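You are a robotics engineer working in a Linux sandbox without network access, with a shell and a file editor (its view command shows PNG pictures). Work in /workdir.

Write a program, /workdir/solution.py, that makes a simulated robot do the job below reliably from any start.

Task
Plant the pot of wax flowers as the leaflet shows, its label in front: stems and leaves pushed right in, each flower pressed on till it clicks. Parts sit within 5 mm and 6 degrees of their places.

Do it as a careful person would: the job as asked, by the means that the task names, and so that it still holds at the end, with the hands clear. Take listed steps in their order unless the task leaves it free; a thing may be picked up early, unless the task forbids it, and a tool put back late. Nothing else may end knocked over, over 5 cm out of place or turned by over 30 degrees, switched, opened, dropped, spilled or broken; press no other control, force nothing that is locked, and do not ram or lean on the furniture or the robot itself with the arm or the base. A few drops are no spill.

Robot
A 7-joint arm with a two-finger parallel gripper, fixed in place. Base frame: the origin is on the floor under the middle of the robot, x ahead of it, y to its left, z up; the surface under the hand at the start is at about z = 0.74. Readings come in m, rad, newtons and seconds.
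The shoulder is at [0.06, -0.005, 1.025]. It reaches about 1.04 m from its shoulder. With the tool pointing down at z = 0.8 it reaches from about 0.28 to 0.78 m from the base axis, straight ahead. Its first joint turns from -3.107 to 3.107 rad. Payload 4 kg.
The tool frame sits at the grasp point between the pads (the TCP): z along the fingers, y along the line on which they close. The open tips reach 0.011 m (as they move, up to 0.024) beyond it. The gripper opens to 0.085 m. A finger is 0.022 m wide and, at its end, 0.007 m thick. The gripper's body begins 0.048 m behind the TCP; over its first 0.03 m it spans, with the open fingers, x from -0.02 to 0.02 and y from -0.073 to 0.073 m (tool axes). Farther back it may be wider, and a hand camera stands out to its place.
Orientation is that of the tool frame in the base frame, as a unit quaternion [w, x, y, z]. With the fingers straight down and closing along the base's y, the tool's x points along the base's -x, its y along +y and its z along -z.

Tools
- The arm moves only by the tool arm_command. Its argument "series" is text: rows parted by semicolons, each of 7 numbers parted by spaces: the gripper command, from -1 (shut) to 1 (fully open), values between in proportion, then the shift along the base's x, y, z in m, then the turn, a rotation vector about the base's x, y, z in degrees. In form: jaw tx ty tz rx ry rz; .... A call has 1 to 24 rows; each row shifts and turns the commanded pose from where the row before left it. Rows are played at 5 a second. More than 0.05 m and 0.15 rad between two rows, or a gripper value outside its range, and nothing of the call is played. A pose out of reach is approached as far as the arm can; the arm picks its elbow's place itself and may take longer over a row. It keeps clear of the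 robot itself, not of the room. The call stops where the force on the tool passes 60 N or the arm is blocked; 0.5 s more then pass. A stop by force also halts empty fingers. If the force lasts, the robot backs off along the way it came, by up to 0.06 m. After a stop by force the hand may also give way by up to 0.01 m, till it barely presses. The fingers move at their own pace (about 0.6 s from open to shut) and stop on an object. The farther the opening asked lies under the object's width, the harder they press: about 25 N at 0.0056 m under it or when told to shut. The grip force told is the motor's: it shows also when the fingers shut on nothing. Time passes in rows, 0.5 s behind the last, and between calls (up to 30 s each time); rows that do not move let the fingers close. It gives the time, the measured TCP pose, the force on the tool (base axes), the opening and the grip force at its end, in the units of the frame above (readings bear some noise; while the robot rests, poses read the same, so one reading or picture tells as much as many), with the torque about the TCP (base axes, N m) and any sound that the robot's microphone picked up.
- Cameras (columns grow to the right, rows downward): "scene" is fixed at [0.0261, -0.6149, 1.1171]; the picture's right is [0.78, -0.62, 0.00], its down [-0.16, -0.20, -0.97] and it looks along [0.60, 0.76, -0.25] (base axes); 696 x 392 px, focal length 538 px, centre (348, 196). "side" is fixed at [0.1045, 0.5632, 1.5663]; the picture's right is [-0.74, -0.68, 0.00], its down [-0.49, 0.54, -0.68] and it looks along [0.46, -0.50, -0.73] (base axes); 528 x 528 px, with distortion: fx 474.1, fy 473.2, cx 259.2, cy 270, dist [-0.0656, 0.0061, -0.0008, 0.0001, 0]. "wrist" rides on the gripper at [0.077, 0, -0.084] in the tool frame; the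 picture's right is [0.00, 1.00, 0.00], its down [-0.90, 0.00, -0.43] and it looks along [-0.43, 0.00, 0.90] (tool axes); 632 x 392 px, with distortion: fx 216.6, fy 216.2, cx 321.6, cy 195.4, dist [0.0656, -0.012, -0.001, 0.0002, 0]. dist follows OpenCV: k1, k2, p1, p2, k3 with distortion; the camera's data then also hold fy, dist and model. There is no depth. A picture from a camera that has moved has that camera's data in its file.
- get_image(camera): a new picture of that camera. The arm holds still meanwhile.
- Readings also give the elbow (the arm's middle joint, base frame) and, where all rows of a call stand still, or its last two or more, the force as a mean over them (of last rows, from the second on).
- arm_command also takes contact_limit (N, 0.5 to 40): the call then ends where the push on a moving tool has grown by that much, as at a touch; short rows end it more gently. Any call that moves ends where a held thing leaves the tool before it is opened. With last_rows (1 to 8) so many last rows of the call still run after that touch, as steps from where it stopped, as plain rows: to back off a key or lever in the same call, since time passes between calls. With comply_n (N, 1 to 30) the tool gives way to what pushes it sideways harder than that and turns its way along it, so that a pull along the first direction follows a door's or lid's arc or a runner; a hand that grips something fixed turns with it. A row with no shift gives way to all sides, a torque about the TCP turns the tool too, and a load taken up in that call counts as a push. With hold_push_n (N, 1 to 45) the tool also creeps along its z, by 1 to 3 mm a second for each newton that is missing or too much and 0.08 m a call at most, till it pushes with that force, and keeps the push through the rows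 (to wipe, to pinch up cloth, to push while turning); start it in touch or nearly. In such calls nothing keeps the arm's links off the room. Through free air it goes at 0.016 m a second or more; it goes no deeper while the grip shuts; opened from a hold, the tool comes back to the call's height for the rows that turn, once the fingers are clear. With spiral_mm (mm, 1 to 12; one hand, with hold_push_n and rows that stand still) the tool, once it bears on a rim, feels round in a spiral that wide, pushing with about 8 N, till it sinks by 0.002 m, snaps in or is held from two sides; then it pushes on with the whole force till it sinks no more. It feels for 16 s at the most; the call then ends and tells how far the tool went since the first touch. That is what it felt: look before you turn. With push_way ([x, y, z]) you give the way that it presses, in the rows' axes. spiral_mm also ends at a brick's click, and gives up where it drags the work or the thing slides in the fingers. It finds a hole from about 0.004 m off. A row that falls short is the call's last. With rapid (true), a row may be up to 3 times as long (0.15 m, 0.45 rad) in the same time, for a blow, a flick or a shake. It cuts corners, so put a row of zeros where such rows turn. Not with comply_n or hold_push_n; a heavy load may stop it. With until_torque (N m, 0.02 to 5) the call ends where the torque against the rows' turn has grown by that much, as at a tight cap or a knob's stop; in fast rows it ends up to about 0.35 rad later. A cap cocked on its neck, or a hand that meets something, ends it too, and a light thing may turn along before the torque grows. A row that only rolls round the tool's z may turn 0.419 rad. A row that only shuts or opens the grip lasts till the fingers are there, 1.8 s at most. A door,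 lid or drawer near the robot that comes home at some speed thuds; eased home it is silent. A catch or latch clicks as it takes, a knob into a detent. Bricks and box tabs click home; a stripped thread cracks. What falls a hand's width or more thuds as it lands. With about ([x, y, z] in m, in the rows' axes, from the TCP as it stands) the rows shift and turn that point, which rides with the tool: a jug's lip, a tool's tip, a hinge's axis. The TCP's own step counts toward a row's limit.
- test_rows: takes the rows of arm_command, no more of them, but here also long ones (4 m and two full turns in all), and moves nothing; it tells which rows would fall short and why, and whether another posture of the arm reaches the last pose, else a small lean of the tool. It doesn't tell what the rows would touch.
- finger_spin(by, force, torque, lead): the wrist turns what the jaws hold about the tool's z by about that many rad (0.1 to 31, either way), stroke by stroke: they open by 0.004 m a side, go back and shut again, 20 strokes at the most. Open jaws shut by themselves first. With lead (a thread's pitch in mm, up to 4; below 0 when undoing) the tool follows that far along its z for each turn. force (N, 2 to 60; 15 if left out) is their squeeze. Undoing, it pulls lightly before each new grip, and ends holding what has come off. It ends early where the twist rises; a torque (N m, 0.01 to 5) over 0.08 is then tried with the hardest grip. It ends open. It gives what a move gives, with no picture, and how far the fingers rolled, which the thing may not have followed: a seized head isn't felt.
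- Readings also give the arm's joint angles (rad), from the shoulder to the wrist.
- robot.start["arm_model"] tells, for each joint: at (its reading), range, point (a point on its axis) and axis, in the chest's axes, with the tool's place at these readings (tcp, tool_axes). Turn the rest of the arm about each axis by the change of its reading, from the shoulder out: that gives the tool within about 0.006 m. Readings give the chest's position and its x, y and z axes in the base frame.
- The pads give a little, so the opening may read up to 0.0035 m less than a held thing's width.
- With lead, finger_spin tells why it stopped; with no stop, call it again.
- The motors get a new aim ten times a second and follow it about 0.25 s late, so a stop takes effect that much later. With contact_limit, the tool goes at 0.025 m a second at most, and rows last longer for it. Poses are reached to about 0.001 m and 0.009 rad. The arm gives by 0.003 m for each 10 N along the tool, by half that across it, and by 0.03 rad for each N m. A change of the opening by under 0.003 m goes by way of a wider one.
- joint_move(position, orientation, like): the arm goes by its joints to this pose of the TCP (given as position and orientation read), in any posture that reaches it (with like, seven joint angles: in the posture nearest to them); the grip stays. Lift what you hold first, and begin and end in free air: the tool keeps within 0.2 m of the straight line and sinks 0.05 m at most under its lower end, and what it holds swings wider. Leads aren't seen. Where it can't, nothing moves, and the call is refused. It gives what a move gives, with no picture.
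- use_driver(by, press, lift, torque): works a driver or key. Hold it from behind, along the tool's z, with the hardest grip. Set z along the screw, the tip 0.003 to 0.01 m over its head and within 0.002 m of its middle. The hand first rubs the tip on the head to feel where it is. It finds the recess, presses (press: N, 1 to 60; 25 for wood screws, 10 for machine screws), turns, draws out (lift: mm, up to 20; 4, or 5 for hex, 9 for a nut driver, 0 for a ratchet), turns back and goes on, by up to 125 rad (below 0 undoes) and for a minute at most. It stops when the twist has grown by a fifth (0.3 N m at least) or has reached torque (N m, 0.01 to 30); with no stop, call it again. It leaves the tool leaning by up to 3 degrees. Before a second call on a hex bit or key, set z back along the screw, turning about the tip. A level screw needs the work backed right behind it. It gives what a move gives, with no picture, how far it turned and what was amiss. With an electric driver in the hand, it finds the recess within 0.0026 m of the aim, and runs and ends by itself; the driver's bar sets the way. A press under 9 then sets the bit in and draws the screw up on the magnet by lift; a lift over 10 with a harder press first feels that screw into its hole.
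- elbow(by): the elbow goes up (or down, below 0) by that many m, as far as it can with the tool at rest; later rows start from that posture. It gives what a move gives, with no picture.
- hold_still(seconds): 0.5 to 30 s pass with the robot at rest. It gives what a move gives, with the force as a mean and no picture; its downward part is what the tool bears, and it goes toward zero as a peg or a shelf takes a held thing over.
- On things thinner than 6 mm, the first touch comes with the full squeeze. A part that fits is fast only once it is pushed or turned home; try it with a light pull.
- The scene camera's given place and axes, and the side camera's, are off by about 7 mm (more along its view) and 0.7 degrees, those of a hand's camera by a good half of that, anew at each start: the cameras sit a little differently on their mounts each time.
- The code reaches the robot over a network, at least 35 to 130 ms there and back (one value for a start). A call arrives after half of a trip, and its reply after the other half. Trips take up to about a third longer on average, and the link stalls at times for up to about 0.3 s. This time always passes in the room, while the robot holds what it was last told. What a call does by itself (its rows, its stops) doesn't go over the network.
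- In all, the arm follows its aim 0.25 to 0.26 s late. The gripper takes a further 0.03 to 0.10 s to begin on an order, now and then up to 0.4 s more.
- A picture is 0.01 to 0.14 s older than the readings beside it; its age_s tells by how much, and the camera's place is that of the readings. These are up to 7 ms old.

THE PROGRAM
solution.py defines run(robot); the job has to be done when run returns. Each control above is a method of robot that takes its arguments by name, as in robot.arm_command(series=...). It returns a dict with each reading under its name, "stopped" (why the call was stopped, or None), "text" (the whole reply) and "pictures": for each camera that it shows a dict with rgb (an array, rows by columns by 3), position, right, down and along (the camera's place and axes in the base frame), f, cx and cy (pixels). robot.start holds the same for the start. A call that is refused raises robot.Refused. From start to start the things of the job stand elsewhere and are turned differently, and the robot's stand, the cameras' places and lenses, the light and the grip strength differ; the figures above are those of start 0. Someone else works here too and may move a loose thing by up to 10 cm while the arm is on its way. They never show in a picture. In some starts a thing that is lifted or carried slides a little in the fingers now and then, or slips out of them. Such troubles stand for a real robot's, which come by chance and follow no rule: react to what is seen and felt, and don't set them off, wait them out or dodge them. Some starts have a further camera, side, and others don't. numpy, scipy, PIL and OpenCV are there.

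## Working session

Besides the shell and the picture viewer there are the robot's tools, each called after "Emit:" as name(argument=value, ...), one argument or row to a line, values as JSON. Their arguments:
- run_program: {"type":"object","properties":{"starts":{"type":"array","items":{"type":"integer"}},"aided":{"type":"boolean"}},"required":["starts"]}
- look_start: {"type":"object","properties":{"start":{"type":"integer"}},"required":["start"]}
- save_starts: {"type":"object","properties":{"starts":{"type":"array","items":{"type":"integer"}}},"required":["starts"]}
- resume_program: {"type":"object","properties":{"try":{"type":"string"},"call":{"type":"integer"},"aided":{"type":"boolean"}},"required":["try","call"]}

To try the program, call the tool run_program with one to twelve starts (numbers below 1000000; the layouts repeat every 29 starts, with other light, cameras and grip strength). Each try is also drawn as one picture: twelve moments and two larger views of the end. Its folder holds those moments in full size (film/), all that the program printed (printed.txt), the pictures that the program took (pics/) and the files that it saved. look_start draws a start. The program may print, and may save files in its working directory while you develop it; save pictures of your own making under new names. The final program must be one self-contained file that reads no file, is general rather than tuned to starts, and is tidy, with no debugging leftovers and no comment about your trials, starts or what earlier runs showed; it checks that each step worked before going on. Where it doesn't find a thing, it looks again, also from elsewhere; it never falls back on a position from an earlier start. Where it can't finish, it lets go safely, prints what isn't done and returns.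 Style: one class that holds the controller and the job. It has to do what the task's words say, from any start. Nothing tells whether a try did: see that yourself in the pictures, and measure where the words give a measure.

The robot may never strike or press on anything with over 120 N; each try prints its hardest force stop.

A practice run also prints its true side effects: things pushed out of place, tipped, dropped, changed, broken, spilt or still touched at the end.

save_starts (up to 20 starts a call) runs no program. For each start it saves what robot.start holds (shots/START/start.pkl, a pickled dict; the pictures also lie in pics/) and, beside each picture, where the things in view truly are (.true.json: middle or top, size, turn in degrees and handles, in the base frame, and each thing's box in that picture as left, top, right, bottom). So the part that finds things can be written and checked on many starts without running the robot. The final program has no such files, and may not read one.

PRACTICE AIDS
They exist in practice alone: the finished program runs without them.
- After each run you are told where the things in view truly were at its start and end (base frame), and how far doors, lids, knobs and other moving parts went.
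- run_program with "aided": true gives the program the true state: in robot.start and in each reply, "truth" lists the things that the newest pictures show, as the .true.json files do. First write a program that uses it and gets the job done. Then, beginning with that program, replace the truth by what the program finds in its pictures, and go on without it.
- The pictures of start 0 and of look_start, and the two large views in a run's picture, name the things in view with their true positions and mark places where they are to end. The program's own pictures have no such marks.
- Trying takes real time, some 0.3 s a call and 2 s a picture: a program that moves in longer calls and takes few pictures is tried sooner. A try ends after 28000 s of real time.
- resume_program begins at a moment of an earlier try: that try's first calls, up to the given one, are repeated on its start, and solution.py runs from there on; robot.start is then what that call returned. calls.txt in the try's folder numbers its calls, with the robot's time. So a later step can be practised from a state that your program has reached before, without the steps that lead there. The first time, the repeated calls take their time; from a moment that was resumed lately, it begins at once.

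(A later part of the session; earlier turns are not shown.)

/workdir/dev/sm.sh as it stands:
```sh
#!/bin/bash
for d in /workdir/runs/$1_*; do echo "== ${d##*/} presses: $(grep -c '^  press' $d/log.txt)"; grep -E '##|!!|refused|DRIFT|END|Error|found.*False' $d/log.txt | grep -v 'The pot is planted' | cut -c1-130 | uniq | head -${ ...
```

Emit:
run_program(
  starts=[7,8,9,10,11,12,14,17,18],
  aided=true,
)

```text
start 7: the program ran to its end; ended at 1483 s after 960 calls; force stops 0; side effects: none; picture: runs/033_start7/film.png
truly, at the start (base frame, m): clay flower pot middle [0.571, 0.113, 0.777], turned -115.0 degrees; short stem middle [0.536, 0.324, 0.789], turned -70.0 degrees; short stem middle [0.552, 0.276, 0.789], turned -70.0 degrees; medium stem middle [0.58, 0.366, 0.806], turned -70.0 degrees; medium stem middle [0.597, 0.319, 0.806], turned -70.0 degrees; long stem middle [0.565, 0.414, 0.824], turned -70.0 degrees; leaf pick middle [0.627, 0.541, 0.745], turned -89.0 degrees; leaf pick middle [0.726, 0.35, 0.745], turned 4.0 degrees; pink peony head middle [0.709, 0.006, 0.755], turned 165.0 degrees; blue blossom head middle [0.525, -0.054, 0.752], turned 85.0 degrees; orange succulent head middle [0.534, -0.237, 0.755], turned -48.0 degrees; white daisy head middle [0.705, -0.099, 0.75], turned 125.0 degrees; red rose head middle [0.718, -0.191, 0.759], turned -110.0 degrees; stem holder middle [0.562, 0.333, 0.756], turned -70.0 degrees; flower pot leaflet middle [0.869, 0.11, 0.873], turned -90.0 degrees
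truly, at the end (base frame, m): clay flower pot middle [0.578, 0.109, 0.777], turned -80.0 degrees; short stem middle [0.559, 0.083, 0.824], turned -149.0 degrees; short stem middle [0.551, 0.128, 0.824], turned -63.0 degrees; medium stem middle [0.608, 0.088, 0.841], turned -62.0 degrees; medium stem middle [0.599, 0.14, 0.841], turned -78.0 degrees; long stem middle [0.577, 0.109, 0.86], turned -89.0 degrees; leaf pick middle [0.587, 0.055, 0.838], turned 98.0 degrees; leaf pick middle [0.568, 0.164, 0.838], turned -79.0 degrees; pink peony head middle [0.54, 0.136, 0.875], turned 174.0 degrees; blue blossom head middle [0.552, 0.072, 0.872], turned 56.0 degrees; orange succulent head middle [0.61, 0.155, 0.908], turned -40.0 degrees; white daisy head middle [0.622, 0.077, 0.903], turned 145.0 degrees; red rose head middle [0.578, 0.109, 0.951], turned -59.0 degrees; flower pot leaflet middle [0.869, 0.11, 0.873], turned -90.0 degrees; stem holder middle [0.562, 0.333, 0.756], turned -70.0 degrees

start 8: the program ran to its end; ended at 2362 s after 1648 calls; force stops 0; side effects: none; picture: runs/033_start8/film.png
truly, at the start (base frame, m): clay flower pot middle [0.601, -0.062, 0.777], turned -171.0 degrees; short stem middle [0.541, 0.157, 0.789], turned -93.0 degrees; short stem middle [0.539, 0.107, 0.789], turned -93.0 degrees; medium stem middle [0.598, 0.179, 0.806], turned -93.0 degrees; medium stem middle [0.596, 0.129, 0.806], turned -93.0 degrees; long stem middle [0.603, 0.23, 0.824], turned -93.0 degrees; leaf pick middle [0.76, 0.162, 0.745], turned 15.0 degrees; leaf pick middle [0.421, -0.118, 0.745], turned 144.0 degrees; pink peony head middle [0.563, -0.56, 0.755], turned 138.0 degrees; blue blossom head middle [0.46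, 0.058, 0.752], turned 63.0 degrees; orange succulent head middle [0.519, -0.469, 0.755], turned -87.0 degrees; white daisy head middle [0.59, -0.28, 0.75], turned 132.0 degrees; red rose head middle [0.696, -0.345, 0.759], turned -131.0 degrees; stem holder middle [0.569, 0.156, 0.756], turned -93.0 degrees
truly, at the end (base frame, m): clay flower pot middle [0.608, -0.066, 0.777], turned -98.0 degrees; short stem middle [0.582, -0.085, 0.824], turned 160.0 degrees; short stem middle [0.588, -0.04, 0.824], turned -110.0 degrees; medium stem middle [0.63, -0.095, 0.841], turned -87.0 degrees; medium stem middle [0.637, -0.043, 0.841], turned -131.0 degrees; long stem middle [0.608, -0.063, 0.86], turned -82.0 degrees; leaf pick middle [0.542, -0.24, 0.745], turned -117.0 degrees; leaf pick middle [0.615, -0.011, 0.838], turned 84.0 degrees; pink peony head middle [0.579, -0.029, 0.875], turned 76.0 degrees; blue blossom head middle [0.572, -0.093, 0.872], turned 47.0 degrees; orange succulent head middle [0.653, -0.031, 0.908], turned -83.0 degrees; white daisy head middle [0.641, -0.11, 0.903], turned 149.0 degrees; red rose head middle [0.609, -0.06, 0.951], turned -85.0 degrees; flower pot leaflet middle [0.853, -0.18, 0.873], turned -90.0 degrees; stem holder middle [0.569, 0.156, 0.756], turned -93.0 degrees; dried moss pack middle [0.86, -0.53, 0.785], turned -95.0 degrees

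start 9: the program ran to its end; ended at 1092 s after 745 calls; force stops 0; side effects: none; picture: runs/033_start9/film.png
truly, at the start (base frame, m): clay flower pot middle [0.649, -0.207, 0.777], turned -7.0 degrees; short stem middle [0.547, 0.016, 0.789], turned -73.0 degrees; short stem middle [0.562, -0.032, 0.789], turned -73.0 degrees; medium stem middle [0.593, 0.057, 0.806], turned -73.0 degrees; medium stem middle [0.608, 0.009, 0.806], turned -73.0 degrees; long stem middle [0.58, 0.106, 0.824], turned -73.0 degrees; leaf pick middle [0.732, -0.05, 0.745], turned 13.0 degrees; leaf pick middle [0.547, -0.159, 0.745], turned -4.0 degrees; pink peony head middle [0.773, -0.45, 0.755], turned -80.0 degrees; blue blossom head middle [0.454, -0.283, 0.752], turned -122.0 degrees; orange succulent head middle [0.595, -0.405, 0.755], turned -138.0 degrees; white daisy head middle [0.737, -0.349, 0.75], turned 81.0 degrees; red rose head middle [0.436, -0.458, 0.759], turned -126.0 degrees; stem holder middle [0.574, 0.024, 0.756], turned -73.0 degrees
truly, at the end (base frame, m): clay flower pot middle [0.656, -0.211, 0.777], turned -112.0 degrees; short stem middle [0.626, -0.223, 0.824], turned -154.0 degrees; short stem middle [0.643, -0.181, 0.824], turned -61.0 degrees; medium stem middle [0.67, -0.245, 0.841], turned -125.0 degrees; medium stem middle [0.69, -0.197, 0.841], turned -145.0 degrees; long stem middle [0.658, -0.211, 0.86], turned -53.0 degrees; leaf pick middle [0.635, -0.262, 0.838], turned 71.0 degrees; leaf pick middle [0.677, -0.16, 0.838], turned -112.0 degrees; pink peony head middle [0.638, -0.168, 0.875], turned -168.0 degrees; blue blossom head middle [0.613, -0.229, 0.871], turned -131.0 degrees; orange succulent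 head middle [0.708, -0.189, 0.908], turned -138.0 degrees; white daisy head middle [0.677, -0.261, 0.903], turned -29.0 degrees; red rose head middle [0.661, -0.21, 0.951], turned -126.0 degrees; flower pot leaflet middle [0.919, -0.24, 0.873], turned -90.0 degrees; stem holder middle [0.574, 0.024, 0.756], turned -73.0 degrees

start 10: the program ran to its end; ended at 1310 s after 822 calls; force stops 0; side effects: none; picture: runs/033_start10/film.png
truly, at the start (base frame, m): clay flower pot middle [0.706, 0.124, 0.777], turned 14.0 degrees; short stem middle [0.566, 0.355, 0.789], turned -67.0 degrees; short stem middle [0.585, 0.309, 0.789], turned -67.0 degrees; medium stem middle [0.608, 0.4, 0.806], turned -67.0 degrees; medium stem middle [0.627, 0.354, 0.806], turned -67.0 degrees; long stem middle [0.59, 0.447, 0.824], turned -67.0 degrees; leaf pick middle [0.68, 0.279, 0.745], turned 134.0 degrees; leaf pick middle [0.519, 0.062, 0.745], turned 89.0 degrees; pink peony head middle [0.547, -0.297, 0.755], turned 68.0 degrees; blue blossom head middle [0.803, -0.237, 0.752], turned -56.0 degrees; orange succulent head middle [0.756, -0.096, 0.755], turned 177.0 degrees; white daisy head middle [0.722, -0.013, 0.75], turned -146.0 degrees; red rose head middle [0.671, -0.164, 0.759], turned -28.0 degrees
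truly, at the end (base frame, m): clay flower pot middle [0.713, 0.122, 0.777], turned -84.0 degrees; short stem middle [0.693, 0.097, 0.824], turned -160.0 degrees; short stem middle [0.688, 0.143, 0.824], turned -64.0 degrees; medium stem middle [0.742, 0.099, 0.841], turned -108.0 degrees; medium stem middle [0.736, 0.151, 0.841], turned -110.0 degrees; long stem middle [0.714, 0.124, 0.86], turned -86.0 degrees; leaf pick middle [0.706, 0.184, 0.848], turned -143.0 degrees; leaf pick middle [0.519, 0.062, 0.745], turned 89.0 degrees; pink peony head middle [0.677, 0.151, 0.875], turned 136.0 degrees; blue blossom head middle [0.685, 0.086, 0.871], turned -19.0 degrees; orange succulent head middle [0.748, 0.166, 0.908], turned 176.0 degrees; white daisy head middle [0.755, 0.088, 0.903], turned 83.0 degrees; red rose head middle [0.717, 0.127, 0.951], turned -40.0 degrees; stem holder middle [0.591, 0.366, 0.756], turned -67.0 degrees; flower pot leaflet middle [0.969, 0.11, 0.873], turned -90.0 degrees

start 11: the program ran to its end; ended at 1214 s after 783 calls; force stops 0; side effects: none; picture: runs/033_start11/film.png
truly, at the start (base frame, m): clay flower pot middle [0.65, 0.01, 0.777], turned -90.0 degrees; short stem middle [0.671, 0.26, 0.789], turned -85.0 degrees; short stem middle [0.676, 0.21, 0.789], turned -85.0 degrees; medium stem middle [0.725, 0.29, 0.806], turned -85.0 degrees; medium stem middle [0.729, 0.24, 0.806], turned -85.0 degrees; long stem middle [0.722, 0.341, 0.824], turned -85.0 degrees; leaf pick middle [0.529, 0.133, 0.745], turned -24.0 degrees; leaf pick middle [0.697, 0.114, 0.745], turned -90.0 degrees; pink peony head middle [0.465, -0.203, 0.755], turned -95.0 degrees; blue blossom head middle [0.466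, -0.045, 0.752], turned 162.0 degrees; orange succulent head middle [0.507, -0.298, 0.755], turned -115.0 degrees; white daisy head middle [0.651, -0.158, 0.75], turned -32.0 degrees; red rose head middle [0.66, -0.344, 0.759], turned 14.0 degrees
truly, at the end (base frame, m): clay flower pot middle [0.65, 0.01, 0.777], turned -90.0 degrees; short stem middle [0.627, -0.013, 0.824], turned -159.0 degrees; short stem middle [0.627, 0.033, 0.824], turned -84.0 degrees; medium stem middle [0.676, -0.016, 0.841], turned -113.0 degrees; medium stem middle [0.676, 0.036, 0.841], turned -150.0 degrees; long stem middle [0.652, 0.01, 0.86], turned -134.0 degrees; leaf pick middle [0.65, 0.065, 0.838], turned -88.0 degrees; leaf pick middle [0.65, -0.045, 0.838], turned -92.0 degrees; pink peony head middle [0.617, 0.043, 0.875], turned -98.0 degrees; blue blossom head middle [0.617, -0.022, 0.872], turned 139.0 degrees; orange succulent head middle [0.69, 0.05, 0.908], turned -112.0 degrees; white daisy head middle [0.689, -0.029, 0.903], turned 148.0 degrees; red rose head middle [0.655, 0.011, 0.951], turned 34.0 degrees; flower pot leaflet middle [0.906, -0.025, 0.873], turned -91.0 degrees; stem holder middle [0.699, 0.263, 0.756], turned -85.0 degrees

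start 12: the program ran to its end; ended at 1173 s after 809 calls; force stops 0; side effects: none; picture: runs/033_start12/film.png
truly, at the start (base frame, m): clay flower pot middle [0.596, 0.144, 0.777], turned -178.0 degrees; short stem middle [0.582, 0.345, 0.789], turned -90.0 degrees; short stem middle [0.582, 0.295, 0.789], turned -90.0 degrees; medium stem middle [0.638, 0.37, 0.806], turned -90.0 degrees; medium stem middle [0.638, 0.32, 0.806], turned -90.0 degrees; long stem middle [0.64, 0.421, 0.824], turned -90.0 degrees; leaf pick middle [0.431, 0.324, 0.745], turned -173.0 degrees; leaf pick middle [0.582, 0.524, 0.745], turned 57.0 degrees; pink peony head middle [0.66, 0.005, 0.755], turned 18.0 degrees; blue blossom head middle [0.706, 0.13, 0.752], turned 76.0 degrees; orange succulent head middle [0.446, 0.096, 0.755], turned 167.0 degrees; white daisy head middle [0.434, -0.225, 0.75], turned -125.0 degrees; red rose head middle [0.713, -0.115, 0.759], turned 33.0 degrees; stem holder middle [0.61, 0.345, 0.756], turned -90.0 degrees
truly, at the end (base frame, m): clay flower pot middle [0.602, 0.149, 0.777], turned -69.0 degrees; short stem middle [0.589, 0.119, 0.824], turned -149.0 degrees; short stem middle [0.573, 0.162, 0.824], turned -37.0 degrees; medium stem middle [0.636, 0.133, 0.841], turned -103.0 degrees; medium stem middle [0.618, 0.182, 0.841], turned -102.0 degrees; long stem middle [0.603, 0.15, 0.86], turned -85.0 degrees; leaf pick middle [0.583, 0.2, 0.838], turned -69.0 degrees; leaf pick middle [0.622, 0.097, 0.838], turned -70.0 degrees; pink peony head middle [0.559, 0.168, 0.875], turned 43.0 degrees; blue blossom head middle [0.583, 0.107, 0.872], turned 139.0 degrees; orange succulent head middle [0.626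, 0.2, 0.908], turned 116.0 degrees; white daisy head middle [0.653, 0.126, 0.903], turned -102.0 degrees; red rose head middle [0.604, 0.153, 0.951], turned 97.0 degrees; flower pot leaflet middle [0.869, 0.11, 0.873], turned -90.0 degrees; stem holder middle [0.61, 0.345, 0.756], turned -90.0 degrees

start 14: the program ran to its end; ended at 1142 s after 793 calls; force stops 0; side effects: none; picture: runs/033_start14/film.png
truly, at the start (base frame, m): clay flower pot middle [0.622, -0.133, 0.777], turned -115.0 degrees; short stem middle [0.535, 0.189, 0.789], turned -103.0 degrees; short stem middle [0.524, 0.14, 0.789], turned -103.0 degrees; medium stem middle [0.596, 0.2, 0.806], turned -103.0 degrees; medium stem middle [0.584, 0.152, 0.806], turned -103.0 degrees; long stem middle [0.609, 0.249, 0.824], turned -103.0 degrees; leaf pick middle [0.718, 0.273, 0.745], turned -2.0 degrees; leaf pick middle [0.54, -0.02, 0.745], turned -34.0 degrees; pink peony head middle [0.379, -0.345, 0.755], turned -113.0 degrees; blue blossom head middle [0.564, -0.284, 0.752], turned -156.0 degrees; orange succulent head middle [0.673, -0.461, 0.755], turned 140.0 degrees; white daisy head middle [0.663, -0.361, 0.75], turned -122.0 degrees; red rose head middle [0.474, -0.098, 0.759], turned -174.0 degrees
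truly, at the end (base frame, m): clay flower pot middle [0.626, -0.135, 0.777], turned -102.0 degrees; short stem middle [0.599, -0.152, 0.824], turned 149.0 degrees; short stem middle [0.608, -0.108, 0.824], turned -92.0 degrees; medium stem middle [0.646, -0.166, 0.841], turned -103.0 degrees; medium stem middle [0.657, -0.114, 0.841], turned -160.0 degrees; long stem middle [0.625, -0.136, 0.86], turned -91.0 degrees; leaf pick middle [0.718, 0.273, 0.745], turned -2.0 degrees; leaf pick middle [0.716, 0.057, 0.745], turned -173.0 degrees; pink peony head middle [0.601, -0.095, 0.875], turned -61.0 degrees; blue blossom head middle [0.587, -0.159, 0.871], turned 174.0 degrees; orange succulent head middle [0.673, -0.104, 0.908], turned -169.0 degrees; white daisy head middle [0.656, -0.18, 0.903], turned -81.0 degrees; red rose head middle [0.624, -0.138, 0.951], turned 147.0 degrees; flower pot leaflet middle [0.83, -0.068, 0.873], turned -89.0 degrees; stem holder middle [0.563, 0.182, 0.756], turned -103.0 degrees

start 17: the program ran to its end; ended at 926 s after 623 calls; force stops 0; side effects: none; picture: runs/033_start17/film.png
truly, at the start (base frame, m): clay flower pot middle [0.628, 0.125, 0.777], turned -70.0 degrees; short stem middle [0.539, 0.439, 0.789], turned -110.0 degrees; short stem middle [0.521, 0.392, 0.789], turned -110.0 degrees; medium stem middle [0.6, 0.443, 0.806], turned -110.0 degrees; medium stem middle [0.582, 0.396, 0.806], turned -110.0 degrees; long stem middle [0.619, 0.49, 0.824], turned -110.0 degrees; leaf pick middle [0.708, 0.31, 0.745], turned -174.0 degrees; leaf pick middle [0.447, 0.144, 0.745], turned 172.0 degrees; pink peony head middle [0.472, -0.065, 0.755], turned -76.0 degrees; blue blossom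 head middle [0.719, -0.016, 0.752], turned 59.0 degrees; orange succulent head middle [0.438, -0.246, 0.755], turned -22.0 degrees; white daisy head middle [0.547, -0.116, 0.75], turned 9.0 degrees; red rose head middle [0.783, -0.091, 0.759], turned 149.0 degrees; flower pot leaflet middle [0.866, 0.226, 0.873], turned -90.0 degrees; stem holder middle [0.565, 0.429, 0.756], turned -110.0 degrees
truly, at the end (base frame, m): clay flower pot middle [0.631, 0.125, 0.777], turned -76.0 degrees; short stem middle [0.614, 0.098, 0.824], turned 160.0 degrees; short stem middle [0.603, 0.142, 0.824], turned -111.0 degrees; medium stem middle [0.663, 0.106, 0.841], turned -111.0 degrees; medium stem middle [0.65, 0.157, 0.841], turned -140.0 degrees; long stem middle [0.632, 0.127, 0.86], turned -120.0 degrees; leaf pick middle [0.644, 0.072, 0.838], turned -77.0 degrees; leaf pick middle [0.618, 0.179, 0.838], turned -76.0 degrees; pink peony head middle [0.591, 0.15, 0.875], turned -27.0 degrees; blue blossom head middle [0.608, 0.086, 0.872], turned 7.0 degrees; orange succulent head middle [0.66, 0.173, 0.908], turned -20.0 degrees; white daisy head middle [0.678, 0.097, 0.903], turned 79.0 degrees; red rose head middle [0.634, 0.129, 0.951], turned -171.0 degrees; flower pot leaflet middle [0.866, 0.226, 0.873], turned -90.0 degrees

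start 18: the program ran to its end; ended at 919 s after 601 calls; force stops 0; side effects: posy leaf is still touched; picture: runs/033_start18/film.png
truly, at the start (base frame, m): clay flower pot middle [0.643, -0.188, 0.777], turned -178.0 degrees; short stem middle [0.632, -0.005, 0.789], turned -90.0 degrees; short stem middle [0.632, -0.055, 0.789], turned -90.0 degrees; medium stem middle [0.688, 0.02, 0.806], turned -90.0 degrees; medium stem middle [0.688, -0.03, 0.806], turned -90.0 degrees; long stem middle [0.69, 0.071, 0.824], turned -90.0 degrees; leaf pick middle [0.632, 0.145, 0.745], turned -85.0 degrees; leaf pick middle [0.528, -0.097, 0.745], turned 177.0 degrees; pink peony head middle [0.511, -0.31, 0.755], turned -33.0 degrees; blue blossom head middle [0.533, -0.425, 0.752], turned -50.0 degrees; orange succulent head middle [0.698, -0.611, 0.755], turned -74.0 degrees; white daisy head middle [0.515, -0.526, 0.75], turned -86.0 degrees; red rose head middle [0.639, -0.312, 0.759], turned -84.0 degrees; stem holder middle [0.66, -0.005, 0.756], turned -90.0 degrees
truly, at the end (base frame, m): clay flower pot middle [0.649, -0.193, 0.777], turned -108.0 degrees; short stem middle [0.62, -0.207, 0.824], turned 180.0 degrees; short stem middle [0.634, -0.164, 0.824], turned -84.0 degrees; medium stem middle [0.666, -0.226, 0.841], turned -120.0 degrees; medium stem middle [0.681, -0.176, 0.841], turned -129.0 degrees; long stem middle [0.65, -0.194, 0.86], turned -101.0 degrees; leaf pick middle [0.585, -0.216, 0.994], turned 112.0 degrees; leaf pick middle [0.665, -0.14, 0.838], turned -106.0 degrees; pink peony head middle [0.627, -0.151, 0.875], turned -4.0 degrees; blue blossom head middle [0.608, -0.214, 0.871], turned -85.0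 degrees; orange succulent head middle [0.699, -0.167, 0.908], turned -14.0 degrees; white daisy head middle [0.674, -0.241, 0.903], turned -25.0 degrees; red rose head middle [0.652, -0.195, 0.951], turned -74.0 degrees; flower pot leaflet middle [0.858, -0.24, 0.873], turned -86.0 degrees; stem holder middle [0.66, -0.005, 0.756], turned -90.0 degrees
CRASH
```

```bash
cd /workdir && dev/sm.sh 033 30
```

```text
== 033_start10 presses: 24
  refused joint_move it found no way there; nothing moved
  !! stop t677 c441 p132 the held thing left the tool; the commanded pose is now the measured one
## Setback: the red head is not in the hand.
    inhand [-0.7 0.7 -0.9] tilt 0/5 w 0.0399 TRUE DRIFT [0.3 -1.2 -0.7] 5
    inhand [-0.7 0.3 -0.3] tilt 0/5 w 0.0399 TRUE DRIFT [0.2 -0.9 -1.2] 5
## Setback: the pot is not where it was.
  refused joint_move it found no way there; nothing moved
## Setback: there is no room for the hand.
## Not done: leaf (left); leaf (right).
END t1310 c822 p230
== 033_start11 presses: 21
    inhand [-0.8 -0.1 -0.2] tilt 1/0 w 0.013 TRUE DRIFT [0.7 -0.6 1.8] -1
    tracked !![-40.5 -57.3 -0.4] tilt 0/0 0.00 moved 0.0 t398 c288 p87
## Setback: the pink head is not where it was.
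    inhand !![22.8 -15.3 -71.0] tilt 0/53 yaw -16 w 0.0439 TRUE DRIFT [-22.3 15.7 70.8] 53
## Setback: the pink head has slid in the fingers.
  !! stop t526 c364 p113 stopped in row 2: the held thing left the tool; the commanded pose is now the measured one
## Setback: the pink head is not in the hand.
    pink head False [ 0.395 -0.19   0.74 ] !![-1.5 -4.0 -3.0] tilt 0/51 yaw -146
END t1214 c783 p224
== 033_start12 presses: 28
  !! stop t478 c346 p106 the held thing left the tool; the commanded pose is now the measured one
## Setback: the white head is not in the hand.
    white head False [ 0.553 -0.126  0.74 ] !![1.0 -0.4 -5.0] tilt 0/48 yaw -40
  inspected white head False !![-0.2 1.2 2.4] tilt 38/48 yaw 58 0.72 3 t569 c400 p125
  refused joint_move it found no way there; nothing moved
  !! stop t965 c677 p194 the held thing left the tool; the commanded pose is now the measured one
## Setback: the leaf is not in the hand.
END t1172 c809 p230
== 033_start14 presses: 21
 found 11 False t39 c29 p13 12 views
    blade leaf 0.34 top off [3.3 -0.1 0.1] err !![-178.3 44.1 18.9] tilt 27/90 yaw -20 t772 c521 p155
    blade leaf 0.30 top off [3.0 -1.0 0.2] err !![-177.8 43.9 19.2] tilt 27/90 yaw -22 t799 c541 p159
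    blade leaf 0.32 top off [3.2 -0.4 -0.5] err !![-177.7 44.1 18.5] tilt 27/90 yaw -21 t826 c561 p163
    blade leaf 0.32 top off [2.8 -0.3 -0.1] err !![-177.4 44.1 19.2] tilt 27/90 yaw -21 t853 c581 p167
    blade leaf 0.33 top off [2.8 -0.1 -0.4] err !![-177.3 44.2 18.9] tilt 27/90 yaw -20 t880 c601 p171
    blade leaf 0.33 top off [2.8 -0.1 -0.3] err !![-177.4 44.1 18.9] tilt 27/90 yaw -20 t907 c621 p175
    blade leaf 0.32 top off [3.1 0.2 -1.1] err !![-177.6 44.0 18.0] tilt 27/90 yaw -20 t934 c641 p179
    blade leaf 0.34 top off [2.5 -0.5 -0.3] err !![-177.7 43.8 18.9] tilt 26/90 yaw -21 t961 c661 p183
    blade leaf 0.34 top off [2.8 0.0 -0.0] err !![-177.7 43.9 19.1] tilt 27/90 yaw -20 t988 c681 p187
    blade leaf 0.32 top off [3.0 -0.4 -0.2] err !![-177.6 43.8 18.9] tilt 27/90 yaw -21 t1015 c701 p191
    blade leaf 0.33 top off [3.1 0.2 -0.4] err !![-177.6 44.1 18.7] tilt 27/90 yaw -20 t1043 c721 p195
    blade leaf 0.32 top off [3.0 -0.2 -0.1] err !![-177.6 43.9 19.0] tilt 27/90 yaw -21 t1070 c741 p199
    blade leaf 0.30 top off [2.7 -0.6 0.4] err !![-177.7 43.6 19.5] tilt 26/90 yaw -21 t1096 c761 p203
    blade leaf 0.33 top off [2.9 -0.9 -0.2] err !![-177.8 43.5 18.8] tilt 27/90 yaw -21 t1123 c781 p207
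## Not done: leaf (left); leaf (right).
END t1142 c793 p208
== 033_start17 presses: 22
END t926 c623 p178
== 033_start18 presses: 21
    inhand [-1.6 1.2 -0.7] tilt 14/13 w 0.0121 TRUE DRIFT [1.7 -0.9 0.4] -0
    inhand [0.3 -0.1 -0.5] tilt 13/13 w 0.0121 TRUE DRIFT [1.9 -1.2 0.6] -0
  refused joint_move it found no way there; nothing moved
    inhand [-1.0 0.2 1.0] tilt 25/26 w 0.0058 TRUE DRIFT [0.2 0.1 -2.0] 1
## Setback: the pot is not where it was.
  refused joint_move it found no way there; nothing moved
## Setback: the pot could not be measured.
  refused joint_move it found no way there; nothing moved
    try: s.work(); log('END',s.at())
ValueError: zero-size array to reduction operation minimum which has no identity
== 033_start7 presses: 25
    inhand [-0.1 0.6 -0.6] tilt 13/14 w 0.0124 TRUE DRIFT [-1.4 0.9 2.1] -1
    inhand [0.9 0.4 -1.1] tilt 14/16 w 0.0124 TRUE DRIFT [-2.1 0.7 3.2] -0
    inhand [0.7 0.4 -0.4] tilt 14/16 w 0.0124 TRUE DRIFT [-2.0 0.8 2.4] -0
    inhand [0.1 0.8 0.2] tilt 15/16 w 0.0124 TRUE DRIFT [-1.1 0.9 2.2] -0
    inhand [0.0 0.2 0.4] tilt 13/15 w 0.0124 TRUE DRIFT [-1.3 1.1 1.8] -0
  inspected pink head False !![68.0 9.2 0.8] tilt 47/0 0.05 3 t390 c277 p88
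## Setback: the pink head was not seen from close by.
## Setback: the pot is not where it was.
  !! stop t912 c592 p177 stopped in row 5: the held thing left the tool; the commanded pose is now the measured one
## Setback: the leaf is not in the hand.
  !! stop t1102 c722 p213 stopped in row 1: the held thing left the tool; the commanded pose is now the measured one
## Setback: the pot is not where it was.
## Setback: the pot could not be measured.
END t1483 c960 p272
== 033_start8 presses: 151
    inhand !![-5.3 2.1 -71.7] tilt 1/54 yaw 173 w 0.0385 TRUE DRIFT [5.6 -2.1 71.9] 53
## Setback: the pink head has slid in the fingers.
  !! stop t424 c297 p93 stopped in row 3: the held thing left the tool; the commanded pose is now the measured one
## Setback: the pink head is not in the hand.
    pink head False [ 0.567 -0.573  0.74 ] !![0.5 -9.4 -3.0] tilt 0/51 yaw 42
  inspected pink head False !![-1.3 -1.4 -0.7] tilt 42/51 yaw -55 0.92 3 t537 c354 p112
  refused joint_move it found no way there; nothing moved
    inhand [-0.8 0.4 2.0] tilt 25/26 w 0.0061 TRUE DRIFT [0.6 -0.8 -2.4] 1
    inhand [-1.3 -0.1 1.5] tilt 25/26 w 0.0061 TRUE DRIFT [1.1 -0.3 -1.8] 1
## Setback: the pot is not where it was.
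  refused joint_move it found no way there; nothing moved
## Setback: the pot could not be measured.
  refused joint_move it found no way there; nothing moved
    inhand !![-0.1 0.2 0.8] tilt 25/36 w 0.0061 TRUE DRIFT [-0.4 0.7 -1.2] 11
    inhand !![0.0 0.5 0.7] tilt 25/36 w 0.0061 TRUE DRIFT [-0.5 0.5 -1.1] 11
    inhand !![-0.9 1.1 0.8] tilt 25/36 w 0.0061 TRUE DRIFT [0.4 -0.1 -1.2] 11
    inhand !![-0.3 0.5 -0.1] tilt 25/36 w 0.0061 TRUE DRIFT [-0.2 0.5 -0.3] 11
    inhand !![-0.7 -0.2 0.4] tilt 25/36 w 0.0061 TRUE DRIFT [0.2 1.2 -0.8] 11
    inhand !![-0.1 0.7 0.5] tilt 25/36 w 0.0061 TRUE DRIFT [-0.4 0.2 -0.9] 11
    inhand !![-1.0 0.1 0.4] tilt 25/36 w 0.0061 TRUE DRIFT [0.5 0.9 -0.8] 11
    inhand !![-0.6 -0.0 0.3] tilt 26/37 w 0.0061 TRUE DRIFT [0.1 1.0 -0.7] 11
    inhand !![-0.6 0.2 0.4] tilt 25/37 w 0.0061 TRUE DRIFT [0.1 0.8 -0.8] 12
    inhand !![-0.9 -0.2 0.4] tilt 25/37 w 0.0061 TRUE DRIFT [0.4 1.1 -0.8] 11
## Setback: the pot is not where it was.
  refused joint_move it found no way there; nothing moved
## Setback: the pot could not be measured.
  refused joint_move it found no way there; nothing moved
## Setback: the leaf did not find its socket.
## Not done: leaf (right).
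END t2362 c1648 p425
== 033_start9 presses: 34
  refused joint_move it found no way there; nothing moved
## Setback: the leaf did not find its socket.
END t1092 c745 p205
```

```bash
cd /workdir && sed -n 1,400p src/d_see.py
```

```text
    # ------------------------------------------------------------------ pictures

    def look(self):
        """A new picture from the wrist camera, freed of distortion."""
        reply = self.robot.get_image(camera="wrist")
        self.take({**self.state, **reply})
        picture = reply["pictures"]["wrist"]
        lens = np.array([[picture["f"], 0, picture["cx"]],
                         [0, picture.get("fy", picture["f"]), picture["cy"]], [0, 0, 1]], float)
        size = picture["rgb"].shape[1::-1]
        source = cv2.initUndistortRectifyMap(lens, np.array(picture.get("dist", np.zeros(5)), float),
                                             None, lens, size, cv2.CV_32FC1)
        rgb = cv2.remap(picture["rgb"].astype(np.float32), *source, cv2.INTER_CUBIC, borderMode=cv2.BORDER_REPLICATE)
        axes = frame(np.array(picture["along"], float), np.array(picture["down"], float))
        view = SimpleNamespace(rgb=np.maximum(rgb, 0), lens=lens, eye=np.array(picture["position"], float), axes=axes,
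                               free=cv2.remap(np.ones(size[::-1], np.uint8), *source, cv2.INTER_NEAREST),
                               load=np.empty((0, 4)), maps={})
        if self.held is not None:
            view.load = self.spheres(self.held.kind, self.tcp + self.axes @ self.held.foot, self.axes @ self.held.axis)
        for low, high in list(zip(*self.hand_boxes(self.state["width"])))[:12]:
            self.blot(view, view.free, self.tcp + np.array(list(product(*zip(low, high)))) @ self.axes.T)
        return view

    def camera(self, view, mount=None):
        """Place and axes of the camera, corrected for how it sits on its mount."""
        mount = self.mount if mount is None else mount
        return view.eye + view.axes @ mount[:3], view.axes @ turn(mount[3:6])

    def project(self, view, points, mount=None):
        eye, axes = self.camera(view, mount)
        rays = (points - eye) @ (axes @ view.lens.T)
        return rays[..., :2] / np.maximum(rays[..., 2:], 0.002)

    def blot(self, view, mask, points, value=0):
        """Paints over the part of a mask in which a convex body appears."""
        cv2.fillConvexPoly(mask, cv2.convexHull(np.round(self.project(view, points)).astype(np.int32)), value)

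    def flatten(self, view, picture, height):
        """A picture laid onto the plan's grid at this height over the table."""
        eye, axes = self.camera(view)
        origin = np.r_[self.corner, self.table + height] - eye
        mapping = view.lens @ axes.T @ np.column_stack([[0, CELL, 0], [CELL, 0, 0], origin])
        return cv2.warpPerspective(picture, mapping, (CELLS, CELLS), flags=cv2.INTER_LINEAR | cv2.WARP_INVERSE_MAP)

    def shade(self, view, name):
        """How strongly each pixel shows a colour or a pattern."""
        if name not in view.maps:
            red, green, blue = cv2.split((view.rgb / self.white + 0.03).astype(np.float32))
            tint = np.log(red / green) + 1j * np.log(blue / green)
            light = np.log(red + green + blue)
            if name in TINTS:
                hue, strength = TINTS[name]
                off = np.abs(np.angle(tint * np.exp(-1j * hue)))
                shade = (ramp(off, 24 * DEG, 12 * DEG) * ramp(np.abs(tint) / strength, 0.3, 0.65)
                         * ramp(np.abs(tint) / strength, 2.2, 1.7))
            elif name in ("white head", "print"):
                grain = blur(np.minimum(np.abs(light - blur(light, 2)), 0.12) * ramp(np.abs(tint), 0.2, 0.13), 2)
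                shade = ramp(grain, 0.012, 0.035) * ramp(blur(np.clip(tint.imag, -0.05, 0.1), 2), -0.01, 0.02)
            elif name == "sprig":
                shade = ramp((green - np.maximum(red, blue)) / (0.25 * green + 0.08), 0.1, 0.35)
                shade = cv2.morphologyEx(shade, cv2.MORPH_TOPHAT, np.ones((35, 35)))
            else:
                shade = {"green": (green - np.maximum(red, blue)) / 0.17,
                         "rim": (red - (green + blue) / 2) / 0.3, "light": light / 0.4,
                         "soil": ramp(light, 0.5, 0.2) * ramp(tint.real, 0.05, 0.15),
                         "coloured": ramp(np.abs(tint), 0.1, 0.2), "bare": ramp(np.abs(tint), 0.075, 0.055),
                         "table": ramp(np.abs(tint) - 0.6 * np.maximum(light - 1.13, 0), 0.075, 0.055)}[name]
            view.maps[name] = shade.astype(np.float32)
        return view.maps[name]

    def consensus(self, views, pictures, height, quorum=1.5):
        """The mean of the views' pictures on the grid at this height; less where few views see it."""
        total, count = sum(self.flatten(view, cv2.merge([picture * view.free, view.free.astype(np.float32)]), height)
                           for view, picture in zip(views, pictures)).transpose(2, 0, 1)
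        return total / np.maximum(count, quorum)

    def plan_of(self, views, name, height, quorum=1.5):
        return self.consensus(views, [self.shade(view, name) for view in views], height, quorum)

    def on_grid(self, cells, height):
        """The points that belong to these cells, at this height over the table."""
        cells = np.asarray(cells)
        return np.concatenate([self.corner + cells * CELL, np.full(cells.shape[:-1] + (1,), self.table + height)], -1)

    # ------------------------------------------------------------------ outlines

    @staticmethod
    def piece(shade, points, slack=0.0004, sign=1, facing=0):
        """A convex piece of a body that stands out in a shade; its edge is true to within slack.

        With facing, only the edge toward (+1) or away from (-1) the camera shows.
        """
        return SimpleNamespace(shade=shade, points=np.vstack(points), slack=slack, sign=sign, facing=facing)

    def part_body(self, kind, foot, axis, across=None, hidden=0.0):
        """A part as convex pieces, less the length that is hidden at its foot."""
        def turned(*profile):
            return [circle(UP * along, UP, radius, 20) for along, radius in profile]

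        length = LENGTH[kind]
        if family(kind) == "head":
            pieces = [self.piece("green", turned((0.0, BASE), (BASE_HEIGHT, BASE))),
                      self.piece(kind, turned(*PETAL_SHAPE[kind]), slack=0.002)]
        else:
            pieces = [self.piece("green", turned((hidden + 0.001, 0.0028), (length - 0.02, 0.0028)))]
        if kind == "leaf":
            blade = [circle(np.zeros(3), way, 1.0, 24) * BLADE_SIZE + UP * BLADE_AT for way in np.eye(3)]
            pieces.append(self.piece("green", blade, slack=0.0006))
        elif family(kind) == "stem":
            pieces += [self.piece("green", turned(*np.add(shape, (length, 0)))) for shape in (COLLAR_SHAPE, PEG_SHAPE)]
        if across is None:
            across = UP if abs(axis[2]) < 0.9 else ACROSS
        return SimpleNamespace(pieces=pieces, place=foot, axes=frame(axis, across), solid=True)

    def pot_body(self, place, yaw, rings=True):
        """The edges of the pot's rim and of its sockets' rings."""
        pieces = [self.piece("rim", [circle(np.zeros(3), UP, RIM_OUTER, 90)], facing=-1),
                  self.piece("rim", [circle(np.zeros(3), UP, RIM_INNER, 90)], sign=-1, facing=1)]
        for bearing, distance, tilt in SOCKETS.values() if rings else ():
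            axis = level(bearing) * np.sin(tilt) + UP * np.cos(tilt)
            pieces.append(self.piece("rim", [circle(level(bearing) * distance, axis, RING, 20)]))
        return SimpleNamespace(pieces=pieces, place=place, axes=turn(UP * yaw), solid=False)

    def outline(self, view, body):
        """For each piece, the visible stretch of the body's outline: points, pixels, outward normals."""
        eye = (self.camera(view)[0] - body.place) @ body.axes
        hulls = []
        for piece in body.pieces:
            pixels = self.project(view, body.place + piece.points @ body.axes.T)
            order = cv2.convexHull(pixels.astype(np.float32), returnPoints=False)[:, 0]
            sides = pixels[np.roll(order, -1)] - pixels[order]
            lengths = np.linalg.norm(sides, axis=1) + 1e-9
            hulls.append((piece, piece.points[order], pixels[order], sides[:, ::-1] * [1, -1] / lengths[:, None],
                          lengths, np.linalg.norm(piece.points.mean(0) - eye)))
        for piece, corners, _, normals, lengths, distance in hulls:
            steps = np.arange(0, lengths.sum(), max(1.5, lengths.sum() / 160))
            side, share = np.divmod(np.interp(steps, np.r_[0, np.cumsum(lengths)], np.arange(len(lengths) + 1)), 1)
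            side = side.astype(int)
            points = corners[side] + share[:, None] * (np.roll(corners, -1, 0) - corners)[side]
            pixels = self.project(view, body.place + points @ body.axes.T)
            shown = (sample(view.free, pixels) > 0.99) & (piece.facing * (points * (eye - points))[:, :2].sum(1) > -5e-4)
            for other, _, vertices, outward, _, other_distance in hulls if body.solid else ():
                if other is not piece and (other.shade == piece.shade or other_distance < distance):
                    shown &= (pixels @ outward.T - (vertices * outward).sum(1)).max(1) > 1
            if shown.any():
                yield piece, points[shown], pixels[shown], normals[side[shown]], view.lens[0, 0] / distance

    def contrast(self, views, body, least=0.0):
        """Sums along a body's outline by how much the step in its shades (1 at most) exceeds least."""
        total = 0.0
        for view in views:
            for piece, _, pixels, normals, scale in self.outline(view, body):
                shade, span = self.shade(view, piece.shade), normals * (1 + piece.slack * scale)
                step = piece.sign * (sample(shade, pixels - span) - sample(shade, pixels + span))
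                total += (np.tanh(2 * step) - least).sum()
        return total

    def edges(self, view, body, reach):
        """Seeks each outline point's edge within reach pixels: points, normals, edge pixels, precision."""
        for piece, points, pixels, normals, scale in self.outline(view, body):
            slack = 0.4 + piece.slack * scale
            offsets = np.arange(-reach - 2 * slack, reach + 2 * slack, 0.25)
            line, span = pixels[:, None] + offsets[:, None] * normals[:, None], normals[:, None] * (0.4 + slack / 2)
            shade = self.shade(view, piece.shade)
            steps = piece.sign * (sample(shade, line - span) - sample(shade, line + span))
            best = (steps * (1 - 0.4 * (offsets / offsets[0]) ** 2)).argmax(1).clip(1, len(offsets) - 2)
            before, peak, after = (steps[np.arange(len(best)), best + k] for k in (-1, 0, 1))
            shift = offsets[best] + 0.125 * np.clip((after - before) / np.maximum(2 * peak - before - after, 1e-3), -4, 4)
            yield (points, normals, pixels + shift[:, None] * normals, np.full(len(best), slack),
                   ramp(peak, 0.05, 0.15) * (best > 1) * (best < len(offsets) - 2))

    def align(self, views, body, moves, reaches=REACHES):
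        """Moves a body till its outline lies on the views' edges; gives the share of it that does.

        Each row of moves is a likely error: a shift, a turn and, optionally, a change of the mount.
        """
        moves = np.array([np.r_[move, np.zeros(12 - len(move))] for move in moves])
        start, values = (body.place, body.axes, self.mount), np.zeros(len(moves))

        def posed(amounts):
            change = amounts @ moves
            return start[0] + change[:3], turn(change[3:6]) @ start[1], start[2] + change[6:]

        def misses(amounts):
            place, axes, mount = posed(amounts)
            return np.concatenate([((self.project(view, place + points @ axes.T, mount) - pixels) * normals).sum(1) / slack
                                   for view, (points, normals, pixels, slack, _) in found])

        for reach in reaches:
            found = [(view, list(self.edges(view, body, reach))) for view in views]
            found = [(view, [np.concatenate(column) for column in zip(*rows)]) for view, rows in found if rows]
            if not found:
                return 0.0
            sure = np.concatenate([columns[4] for _, columns in found])
            miss = misses(values)
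            slopes = np.column_stack([misses(values + 0.01 * step) - miss for step in np.eye(len(values))]) / 0.01
            change = np.zeros(len(values))
            for width in np.geomspace(2 * reach, 0.8, 8):
                weighted = slopes.T * 0.25 * sure / (1 + ((miss + slopes @ change) / width) ** 2) ** 2
                change = -np.linalg.solve(weighted @ slopes + np.eye(len(values)), weighted @ miss + values)
            values = values + change
            body.place, body.axes, self.mount = posed(values)
        return (sure * (np.abs(misses(values)) < 1.5)).sum() / (len(sure) + 5)

    def support(self, views, body):
        """The share of a body's outline that lies on the views' edges."""
        return self.align(views, body, [np.zeros(3)], (1.5,))

    def without(self, view, things):
        """A view in which these spheres are masked."""
        free = view.free.copy()
        eye, axes = self.camera(view)
        depths = (things[:, :3] - eye) @ axes[:, 2]
        for pixel, radius, depth in zip(self.project(view, things[:, :3]), things[:, 3], depths):
            if depth > 0.01:
                cv2.circle(free, np.round(pixel).astype(int).tolist(), int(2.5 + radius * view.lens[0, 0] / depth), 0, -1)
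        return SimpleNamespace(**{**vars(view), "free": free})

    # ------------------------------------------------------------------- the pot

    def spot_pot(self, views):
        """Where a dark disc with a clay rim shows best on the grid, or None."""
        soil, clay = (self.plan_of(views, name, POT_HEIGHT, quorum=1) for name in ("soil", "clay"))
        score = ((ring_mean(soil, 0, 0.05) - ring_mean(soil, 0.066, 0.08))
                 * (ring_mean(clay, 0.052, 0.06) - ring_mean(clay, 0.066, 0.08) / 2))
        self.debug("pot score", score.max(), np.where(np.hypot(*(np.mgrid[:CELLS, :CELLS] - np.reshape(summit(score), (2, 1, 1)))) > 25, score, 0).max())
        return self.on_grid(summit(score), POT_HEIGHT) if score.max() > 0.1 else None

    def fit_pot(self, views):
        """Measures the pot, and with it the camera's mount; tells whether every view bears that out."""
        mount, moves = self.mount, [*SHIFTS[:2] * 0.01, SHIFTS[2] * 0.001, *MOUNT_ERRORS * self.mount_doubt]
        rim = self.pot_body(self.pot, 0.0, rings=False)
        self.align(self.masked(views), rim, moves, (14, 8, 4, 2, 1))
        self.pot = rim.place
        bare = [self.without(view, view.load) for view in views]
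        self.pot_yaw += max(np.arange(-90, 90, 2) * DEG,
                            key=lambda angle: self.contrast(bare, self.pot_body(self.pot, self.pot_yaw + angle)))
        body, views = self.pot_body(self.pot, self.pot_yaw), self.masked(views)
        self.align(views, body, [*moves, TURNS[2] * 0.03], (2.5, 1.5, 1, 1))
        self.pot, self.pot_yaw = body.place, np.arctan2(body.axes[1, 0], body.axes[0, 0])
        supports = [self.support([view], body) for view in views]
        self.debug("pot fit", self.pot, self.pot_yaw / DEG, np.round(supports, 2), self.mount)
        if min(supports) < 0.35:
            self.mount = mount
        return min(supports) >= 0.35

    def label_score(self, views, place, yaw):
        """Above 0 if the label is on the side that this yaw takes for the front, below if opposite."""
        score = 0.0
        for view, side in product(views, (1, -1)):
            outward = np.array([side * level(yaw + bearing * DEG) for bearing in range(-105, -74, 6)] * 3)
            wall = place + outward * 0.049 - np.outer(np.repeat([0.038, 0.045, 0.052], 6), UP)
            rays, pixels = self.camera(view)[0] - wall, self.project(view, wall)
            shown = ((rays * outward).sum(1) > 0.65 * rays[:, 2]) & (sample(view.free, pixels) > 0.99)
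            score += side * (shown * (0.5 - sample(self.shade(view, "coloured"), pixels))).mean()
        return score

    # ------------------------------------------------------- finding things on the table

    def orient(self, views, bearing):
        """Centres the grid on a bearing and takes the table's colour there as neutral."""
        middle = np.r_[self.shoulder[:2], self.table] + 0.5 * level(bearing)
        self.corner = middle[:2] - CELL * CELLS / 2
        points = np.vstack([circle(middle, UP, radius, 150) for radius in (0.05, 0.1, 0.15, 0.2)])
        colours = np.vstack([np.column_stack([sample(layer, self.project(view, points))
                                              for layer in (*cv2.split(view.rgb), view.free)]) for view in views])
        colours = colours[colours[:, 3] > 0.99, :3] + 1
        self.white = np.median(colours[:, 1]) * np.median(colours / colours[:, 1:2], axis=0)
        for view in views:
            view.maps.clear()

    def rectangle(self, plan, depth, width, bearings, behind):
        """The rectangle that stands out best in a plan: its score, its bearing, the middle of its near side."""
        rows, columns, found = int(depth / CELL), int(width / CELL), []
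        for bearing in bearings:
            mapping = cv2.getRotationMatrix2D((CELLS / 2, CELLS / 2), -bearing / DEG, 1)
            turned = cv2.warpAffine(plan, mapping, plan.shape)
            inside, whole = (cv2.boxFilter(turned, -1, (columns + 2 * rim, rows + rim + rim * behind),
                                           anchor=(columns // 2 + rim, rim), normalize=False) for rim in (0, 10))
            rim_area = (columns + 20) * (rows + 10 + 10 * behind) - rows * columns
            score = inside / (rows * columns) - (whole - inside) / rim_area
            row, column = summit(score)
            cell = (cv2.invertAffineTransform(mapping) @ [column, row - 0.5, 1])[::-1]
            found.append((score.max(), bearing, self.on_grid(cell, 0)))
        return max(found, key=lambda candidate: candidate[0])

    def map_furniture(self, views):
        """Finds the leaflet, the holder and the boxes, and where the table is bare."""
        def sheet(corner, sides, counts):
            shares = np.mgrid[0:1:counts[0] * 1j, 0:1:counts[1] * 1j].reshape(2, -1).T
            return corner + shares @ np.array(sides)

        width, depth, height = LEAFLET
        score, bearing, front = self.rectangle(ramp(self.plan_of(views, "print", 0.008), 0.1, 0.5), 0.042, width,
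                                               self.outward(self.pot) + np.arange(-40, 41, 2) * DEG, behind=False)
        self.debug("leaflet", score, bearing, front)
        side = level(bearing + np.pi / 2) * width
        walls = [(-way, -way @ front - far) for way, far in ((level(bearing), WALL_BEHIND), (unit(side), WALL_LEFT))]
        leaflet = sheet(front + 0.014 * level(bearing) - side / 2, [side, depth * level(bearing) + height * UP], (36, 28))

        width, depth, height = HOLDER
        score = min(score, (found := self.rectangle(self.plan_of(views, "wood", height), depth, width,
                                                    np.arange(0, 180, 3) * DEG, behind=True))[0])
        self.debug("holder", *found)
        if score < 0.35:
            raise Setback("the leaflet and the stem holder were not both seen")
        side, back = level(found[1] + np.pi / 2) * (width - 0.01), level(found[1]) * (depth - 0.01)
        holder = sheet(found[2] + 0.005 * level(found[1]) - side / 2 + (height - 0.006) * UP, [side, back], (18, 10))

        self.walls = walls
        table, bare = (self.plan_of(views, name, 0, quorum=0.5) for name in ("table", "bare"))    # with and without glare
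        cells = self.on_grid(np.moveaxis(np.mgrid[:CELLS, :CELLS], 0, -1), 0)
        behind, aside = (cells - front) @ level(bearing), np.abs((cells - front) @ level(bearing + np.pi / 2))
        boxes = (table < 0.45) & (aside > LEAFLET[0] / 2 + 0.02) & (np.abs(behind - 0.11) < 0.14)
        boxes = binary_fill_holes(cv2.morphologyEx(boxes.astype(np.uint8), cv2.MORPH_CLOSE, disc(0.01)))
        boxes = cv2.morphologyEx(boxes.astype(np.uint8), cv2.MORPH_OPEN, disc(0.028))
        rims = cells[boxes > cv2.erode(boxes, disc(CELL))][::4]
        backdrop = np.vstack([leaflet, cells[::5, ::5][boxes[::5, ::5] > 0] + UP * (BOX_HEIGHT - 0.006)]
                             + [rims + UP * height for height in np.arange(BOX_HEIGHT - 0.006, 0, -0.015)])
        self.backdrop, self.holder = (np.c_[points, np.full(len(points), 0.006)]
                                      for points in (backdrop, np.vstack([holder, holder - 0.016 * UP])))
        reach = np.linalg.norm(cells[..., :2] - self.shoulder[:2], axis=2)
        taken = cv2.dilate(boxes | self.footprint(leaflet), disc(0.009))
        top = self.footprint(cells[largest_patch(cv2.erode((table > 0.7).astype(np.uint8), disc(0.02)))])
        self.field = (top > taken) & (behind < 0.1) & (reach > 0.2) & (reach < 0.98)
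        bare = ((bare > 0.6) & self.field & (behind < 0)).astype(np.uint8)
        bare = cv2.erode(largest_patch(cv2.morphologyEx(bare, cv2.MORPH_OPEN, disc(0.012))).astype(np.uint8), disc(0.045))
        self.bare = cells[::5, ::5][bare[::5, ::5] > 0]

    def footprint(self, points):
        """The cells of the grid that lie under a convex body."""
        corners = ((points[:, :2] - self.corner) / CELL)[:, ::-1].astype(np.int32)
        return cv2.fillConvexPoly(np.zeros((CELLS, CELLS), np.uint8), cv2.convexHull(corners), 1)

    def over_holder(self, point):
        return np.linalg.norm(self.holder[:, :2] - point[:2], axis=1).min() < 0.01

    def sunk(self, part):
        """How much of a loose part's length is inside the holder or the pot."""
        in_pot = np.linalg.norm(part.foot[:2] - self.pot[:2]) < 0.04
        if part.axis[2] < 0.85 or not (in_pot or self.over_holder(part.foot)):
            return 0.0
        return max(0.0, (self.table + (POT_HEIGHT if in_pot else HOLDER[2]) - part.foot[2]) / part.axis[2])

    def body_of(self, part):
        return self.part_body(part.kind, part.foot, part.axis, hidden=self.sunk(part))

    def pot_hull(self):
        return np.vstack([circle(self.pot - UP * depth, UP, radius, 24)
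                          for depth, radius in ((0, 0.062), (0.016, 0.062), (POT_HEIGHT, 0.046))])

    def masked(self, views, *shown, pot=False):
        """The views with the known parts masked, but for the given loose parts or steps; with pot, that too."""
        things = self.parts(*shown)
        views = [self.without(view, np.vstack([things, view.load])) for view in views]
        for view in views if pot else ():
            self.blot(view, view.free, self.pot_hull())
        return views

    def clear_of(self, views, part):
        """The views with all masked that could hide a loose part or be taken for it."""
        top = max(part.foot[2], part.foot[2] + part.axis[2] * LENGTH[part.kind])
        return self.masked(views, part, pot=top < self.pot[2] - 0.02)

    def refine(self, part, views, doubt=0.003, reaches=REACHES):
        """Fits a loose part to views; a steady one keeps to its rest. Gives the share of its outline seen."""
        body = self.body_of(part)
        middle = part.axis * LENGTH[part.kind] / 2
        turns = [body.axes[:, 0], body.axes[:, 1]]
        if not part.steady:
            shifts, amount = SHIFTS, 0.15 if family(part.kind) == "head" else 0.08
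        elif family(part.kind) == "head":
            shifts, turns, amount = SHIFTS[:2], [], 0.0
        else:
            shifts, turns, amount = (SHIFTS[:2], turns, 0.015) if part.axis[2] > 0.9 else (SHIFTS[:2], [UP], 0.04)
        support = self.align(views, body, [*shifts * doubt, *(amount * pivot(middle, way) for way in turns)], reaches)
        part.foot, part.axis = body.place, body.axes[:, 2]
        return support

    def come_to_rest(self, part):
        """Marks a part as steady if it stands or lies squarely, and puts it exactly so."""
        length, head = LENGTH[part.kind], family(part.kind) == "head"
        middle = part.foot + part.axis * length / 2
        floor = self.table + self.over_holder(part.foot) * (HOLDER[2] if head else HOLDER_FLOOR)
        if part.axis[2] > (0.9 if head else 0.98) and abs(middle[2] - length / 2 - floor) < 0.008:
            part.axis, part.steady = UP if head else part.axis, True
            part.foot = np.r_[(middle - part.axis * length / 2)[:2], floor]
        elif not head and abs(part.axis[2]) * length < 0.012 and middle[2] < self.table + 0.011:
            part.axis = unit(unit(part.axis * [1, 1, 0]) + UP * (part.kind != "leaf") * (COLLAR - ROD) / length)
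            part.foot, part.steady = np.r_[middle[:2], self.table + 0.005] - part.axis * length / 2, True

    def turn_head(self, part, views):
        """Finds which way a head points, by trying it all round about the middle of its petals."""
        height = PETAL_SHAPE[part.kind][1][0]
        middle, tries = part.foot + part.axis * height, []
        axes = [UP, -UP] + [way for tilt in np.arange(25, 160, 22) * DEG
                            for way in circle(UP * np.cos(tilt), UP, np.sin(tilt), int(15 * np.sin(tilt)) + 2)]
        axes.sort(key=lambda axis: -self.contrast(views, self.part_body(part.kind, middle - axis * height, axis), 0.25))
        for axis in [UP] + axes[:5]:
```

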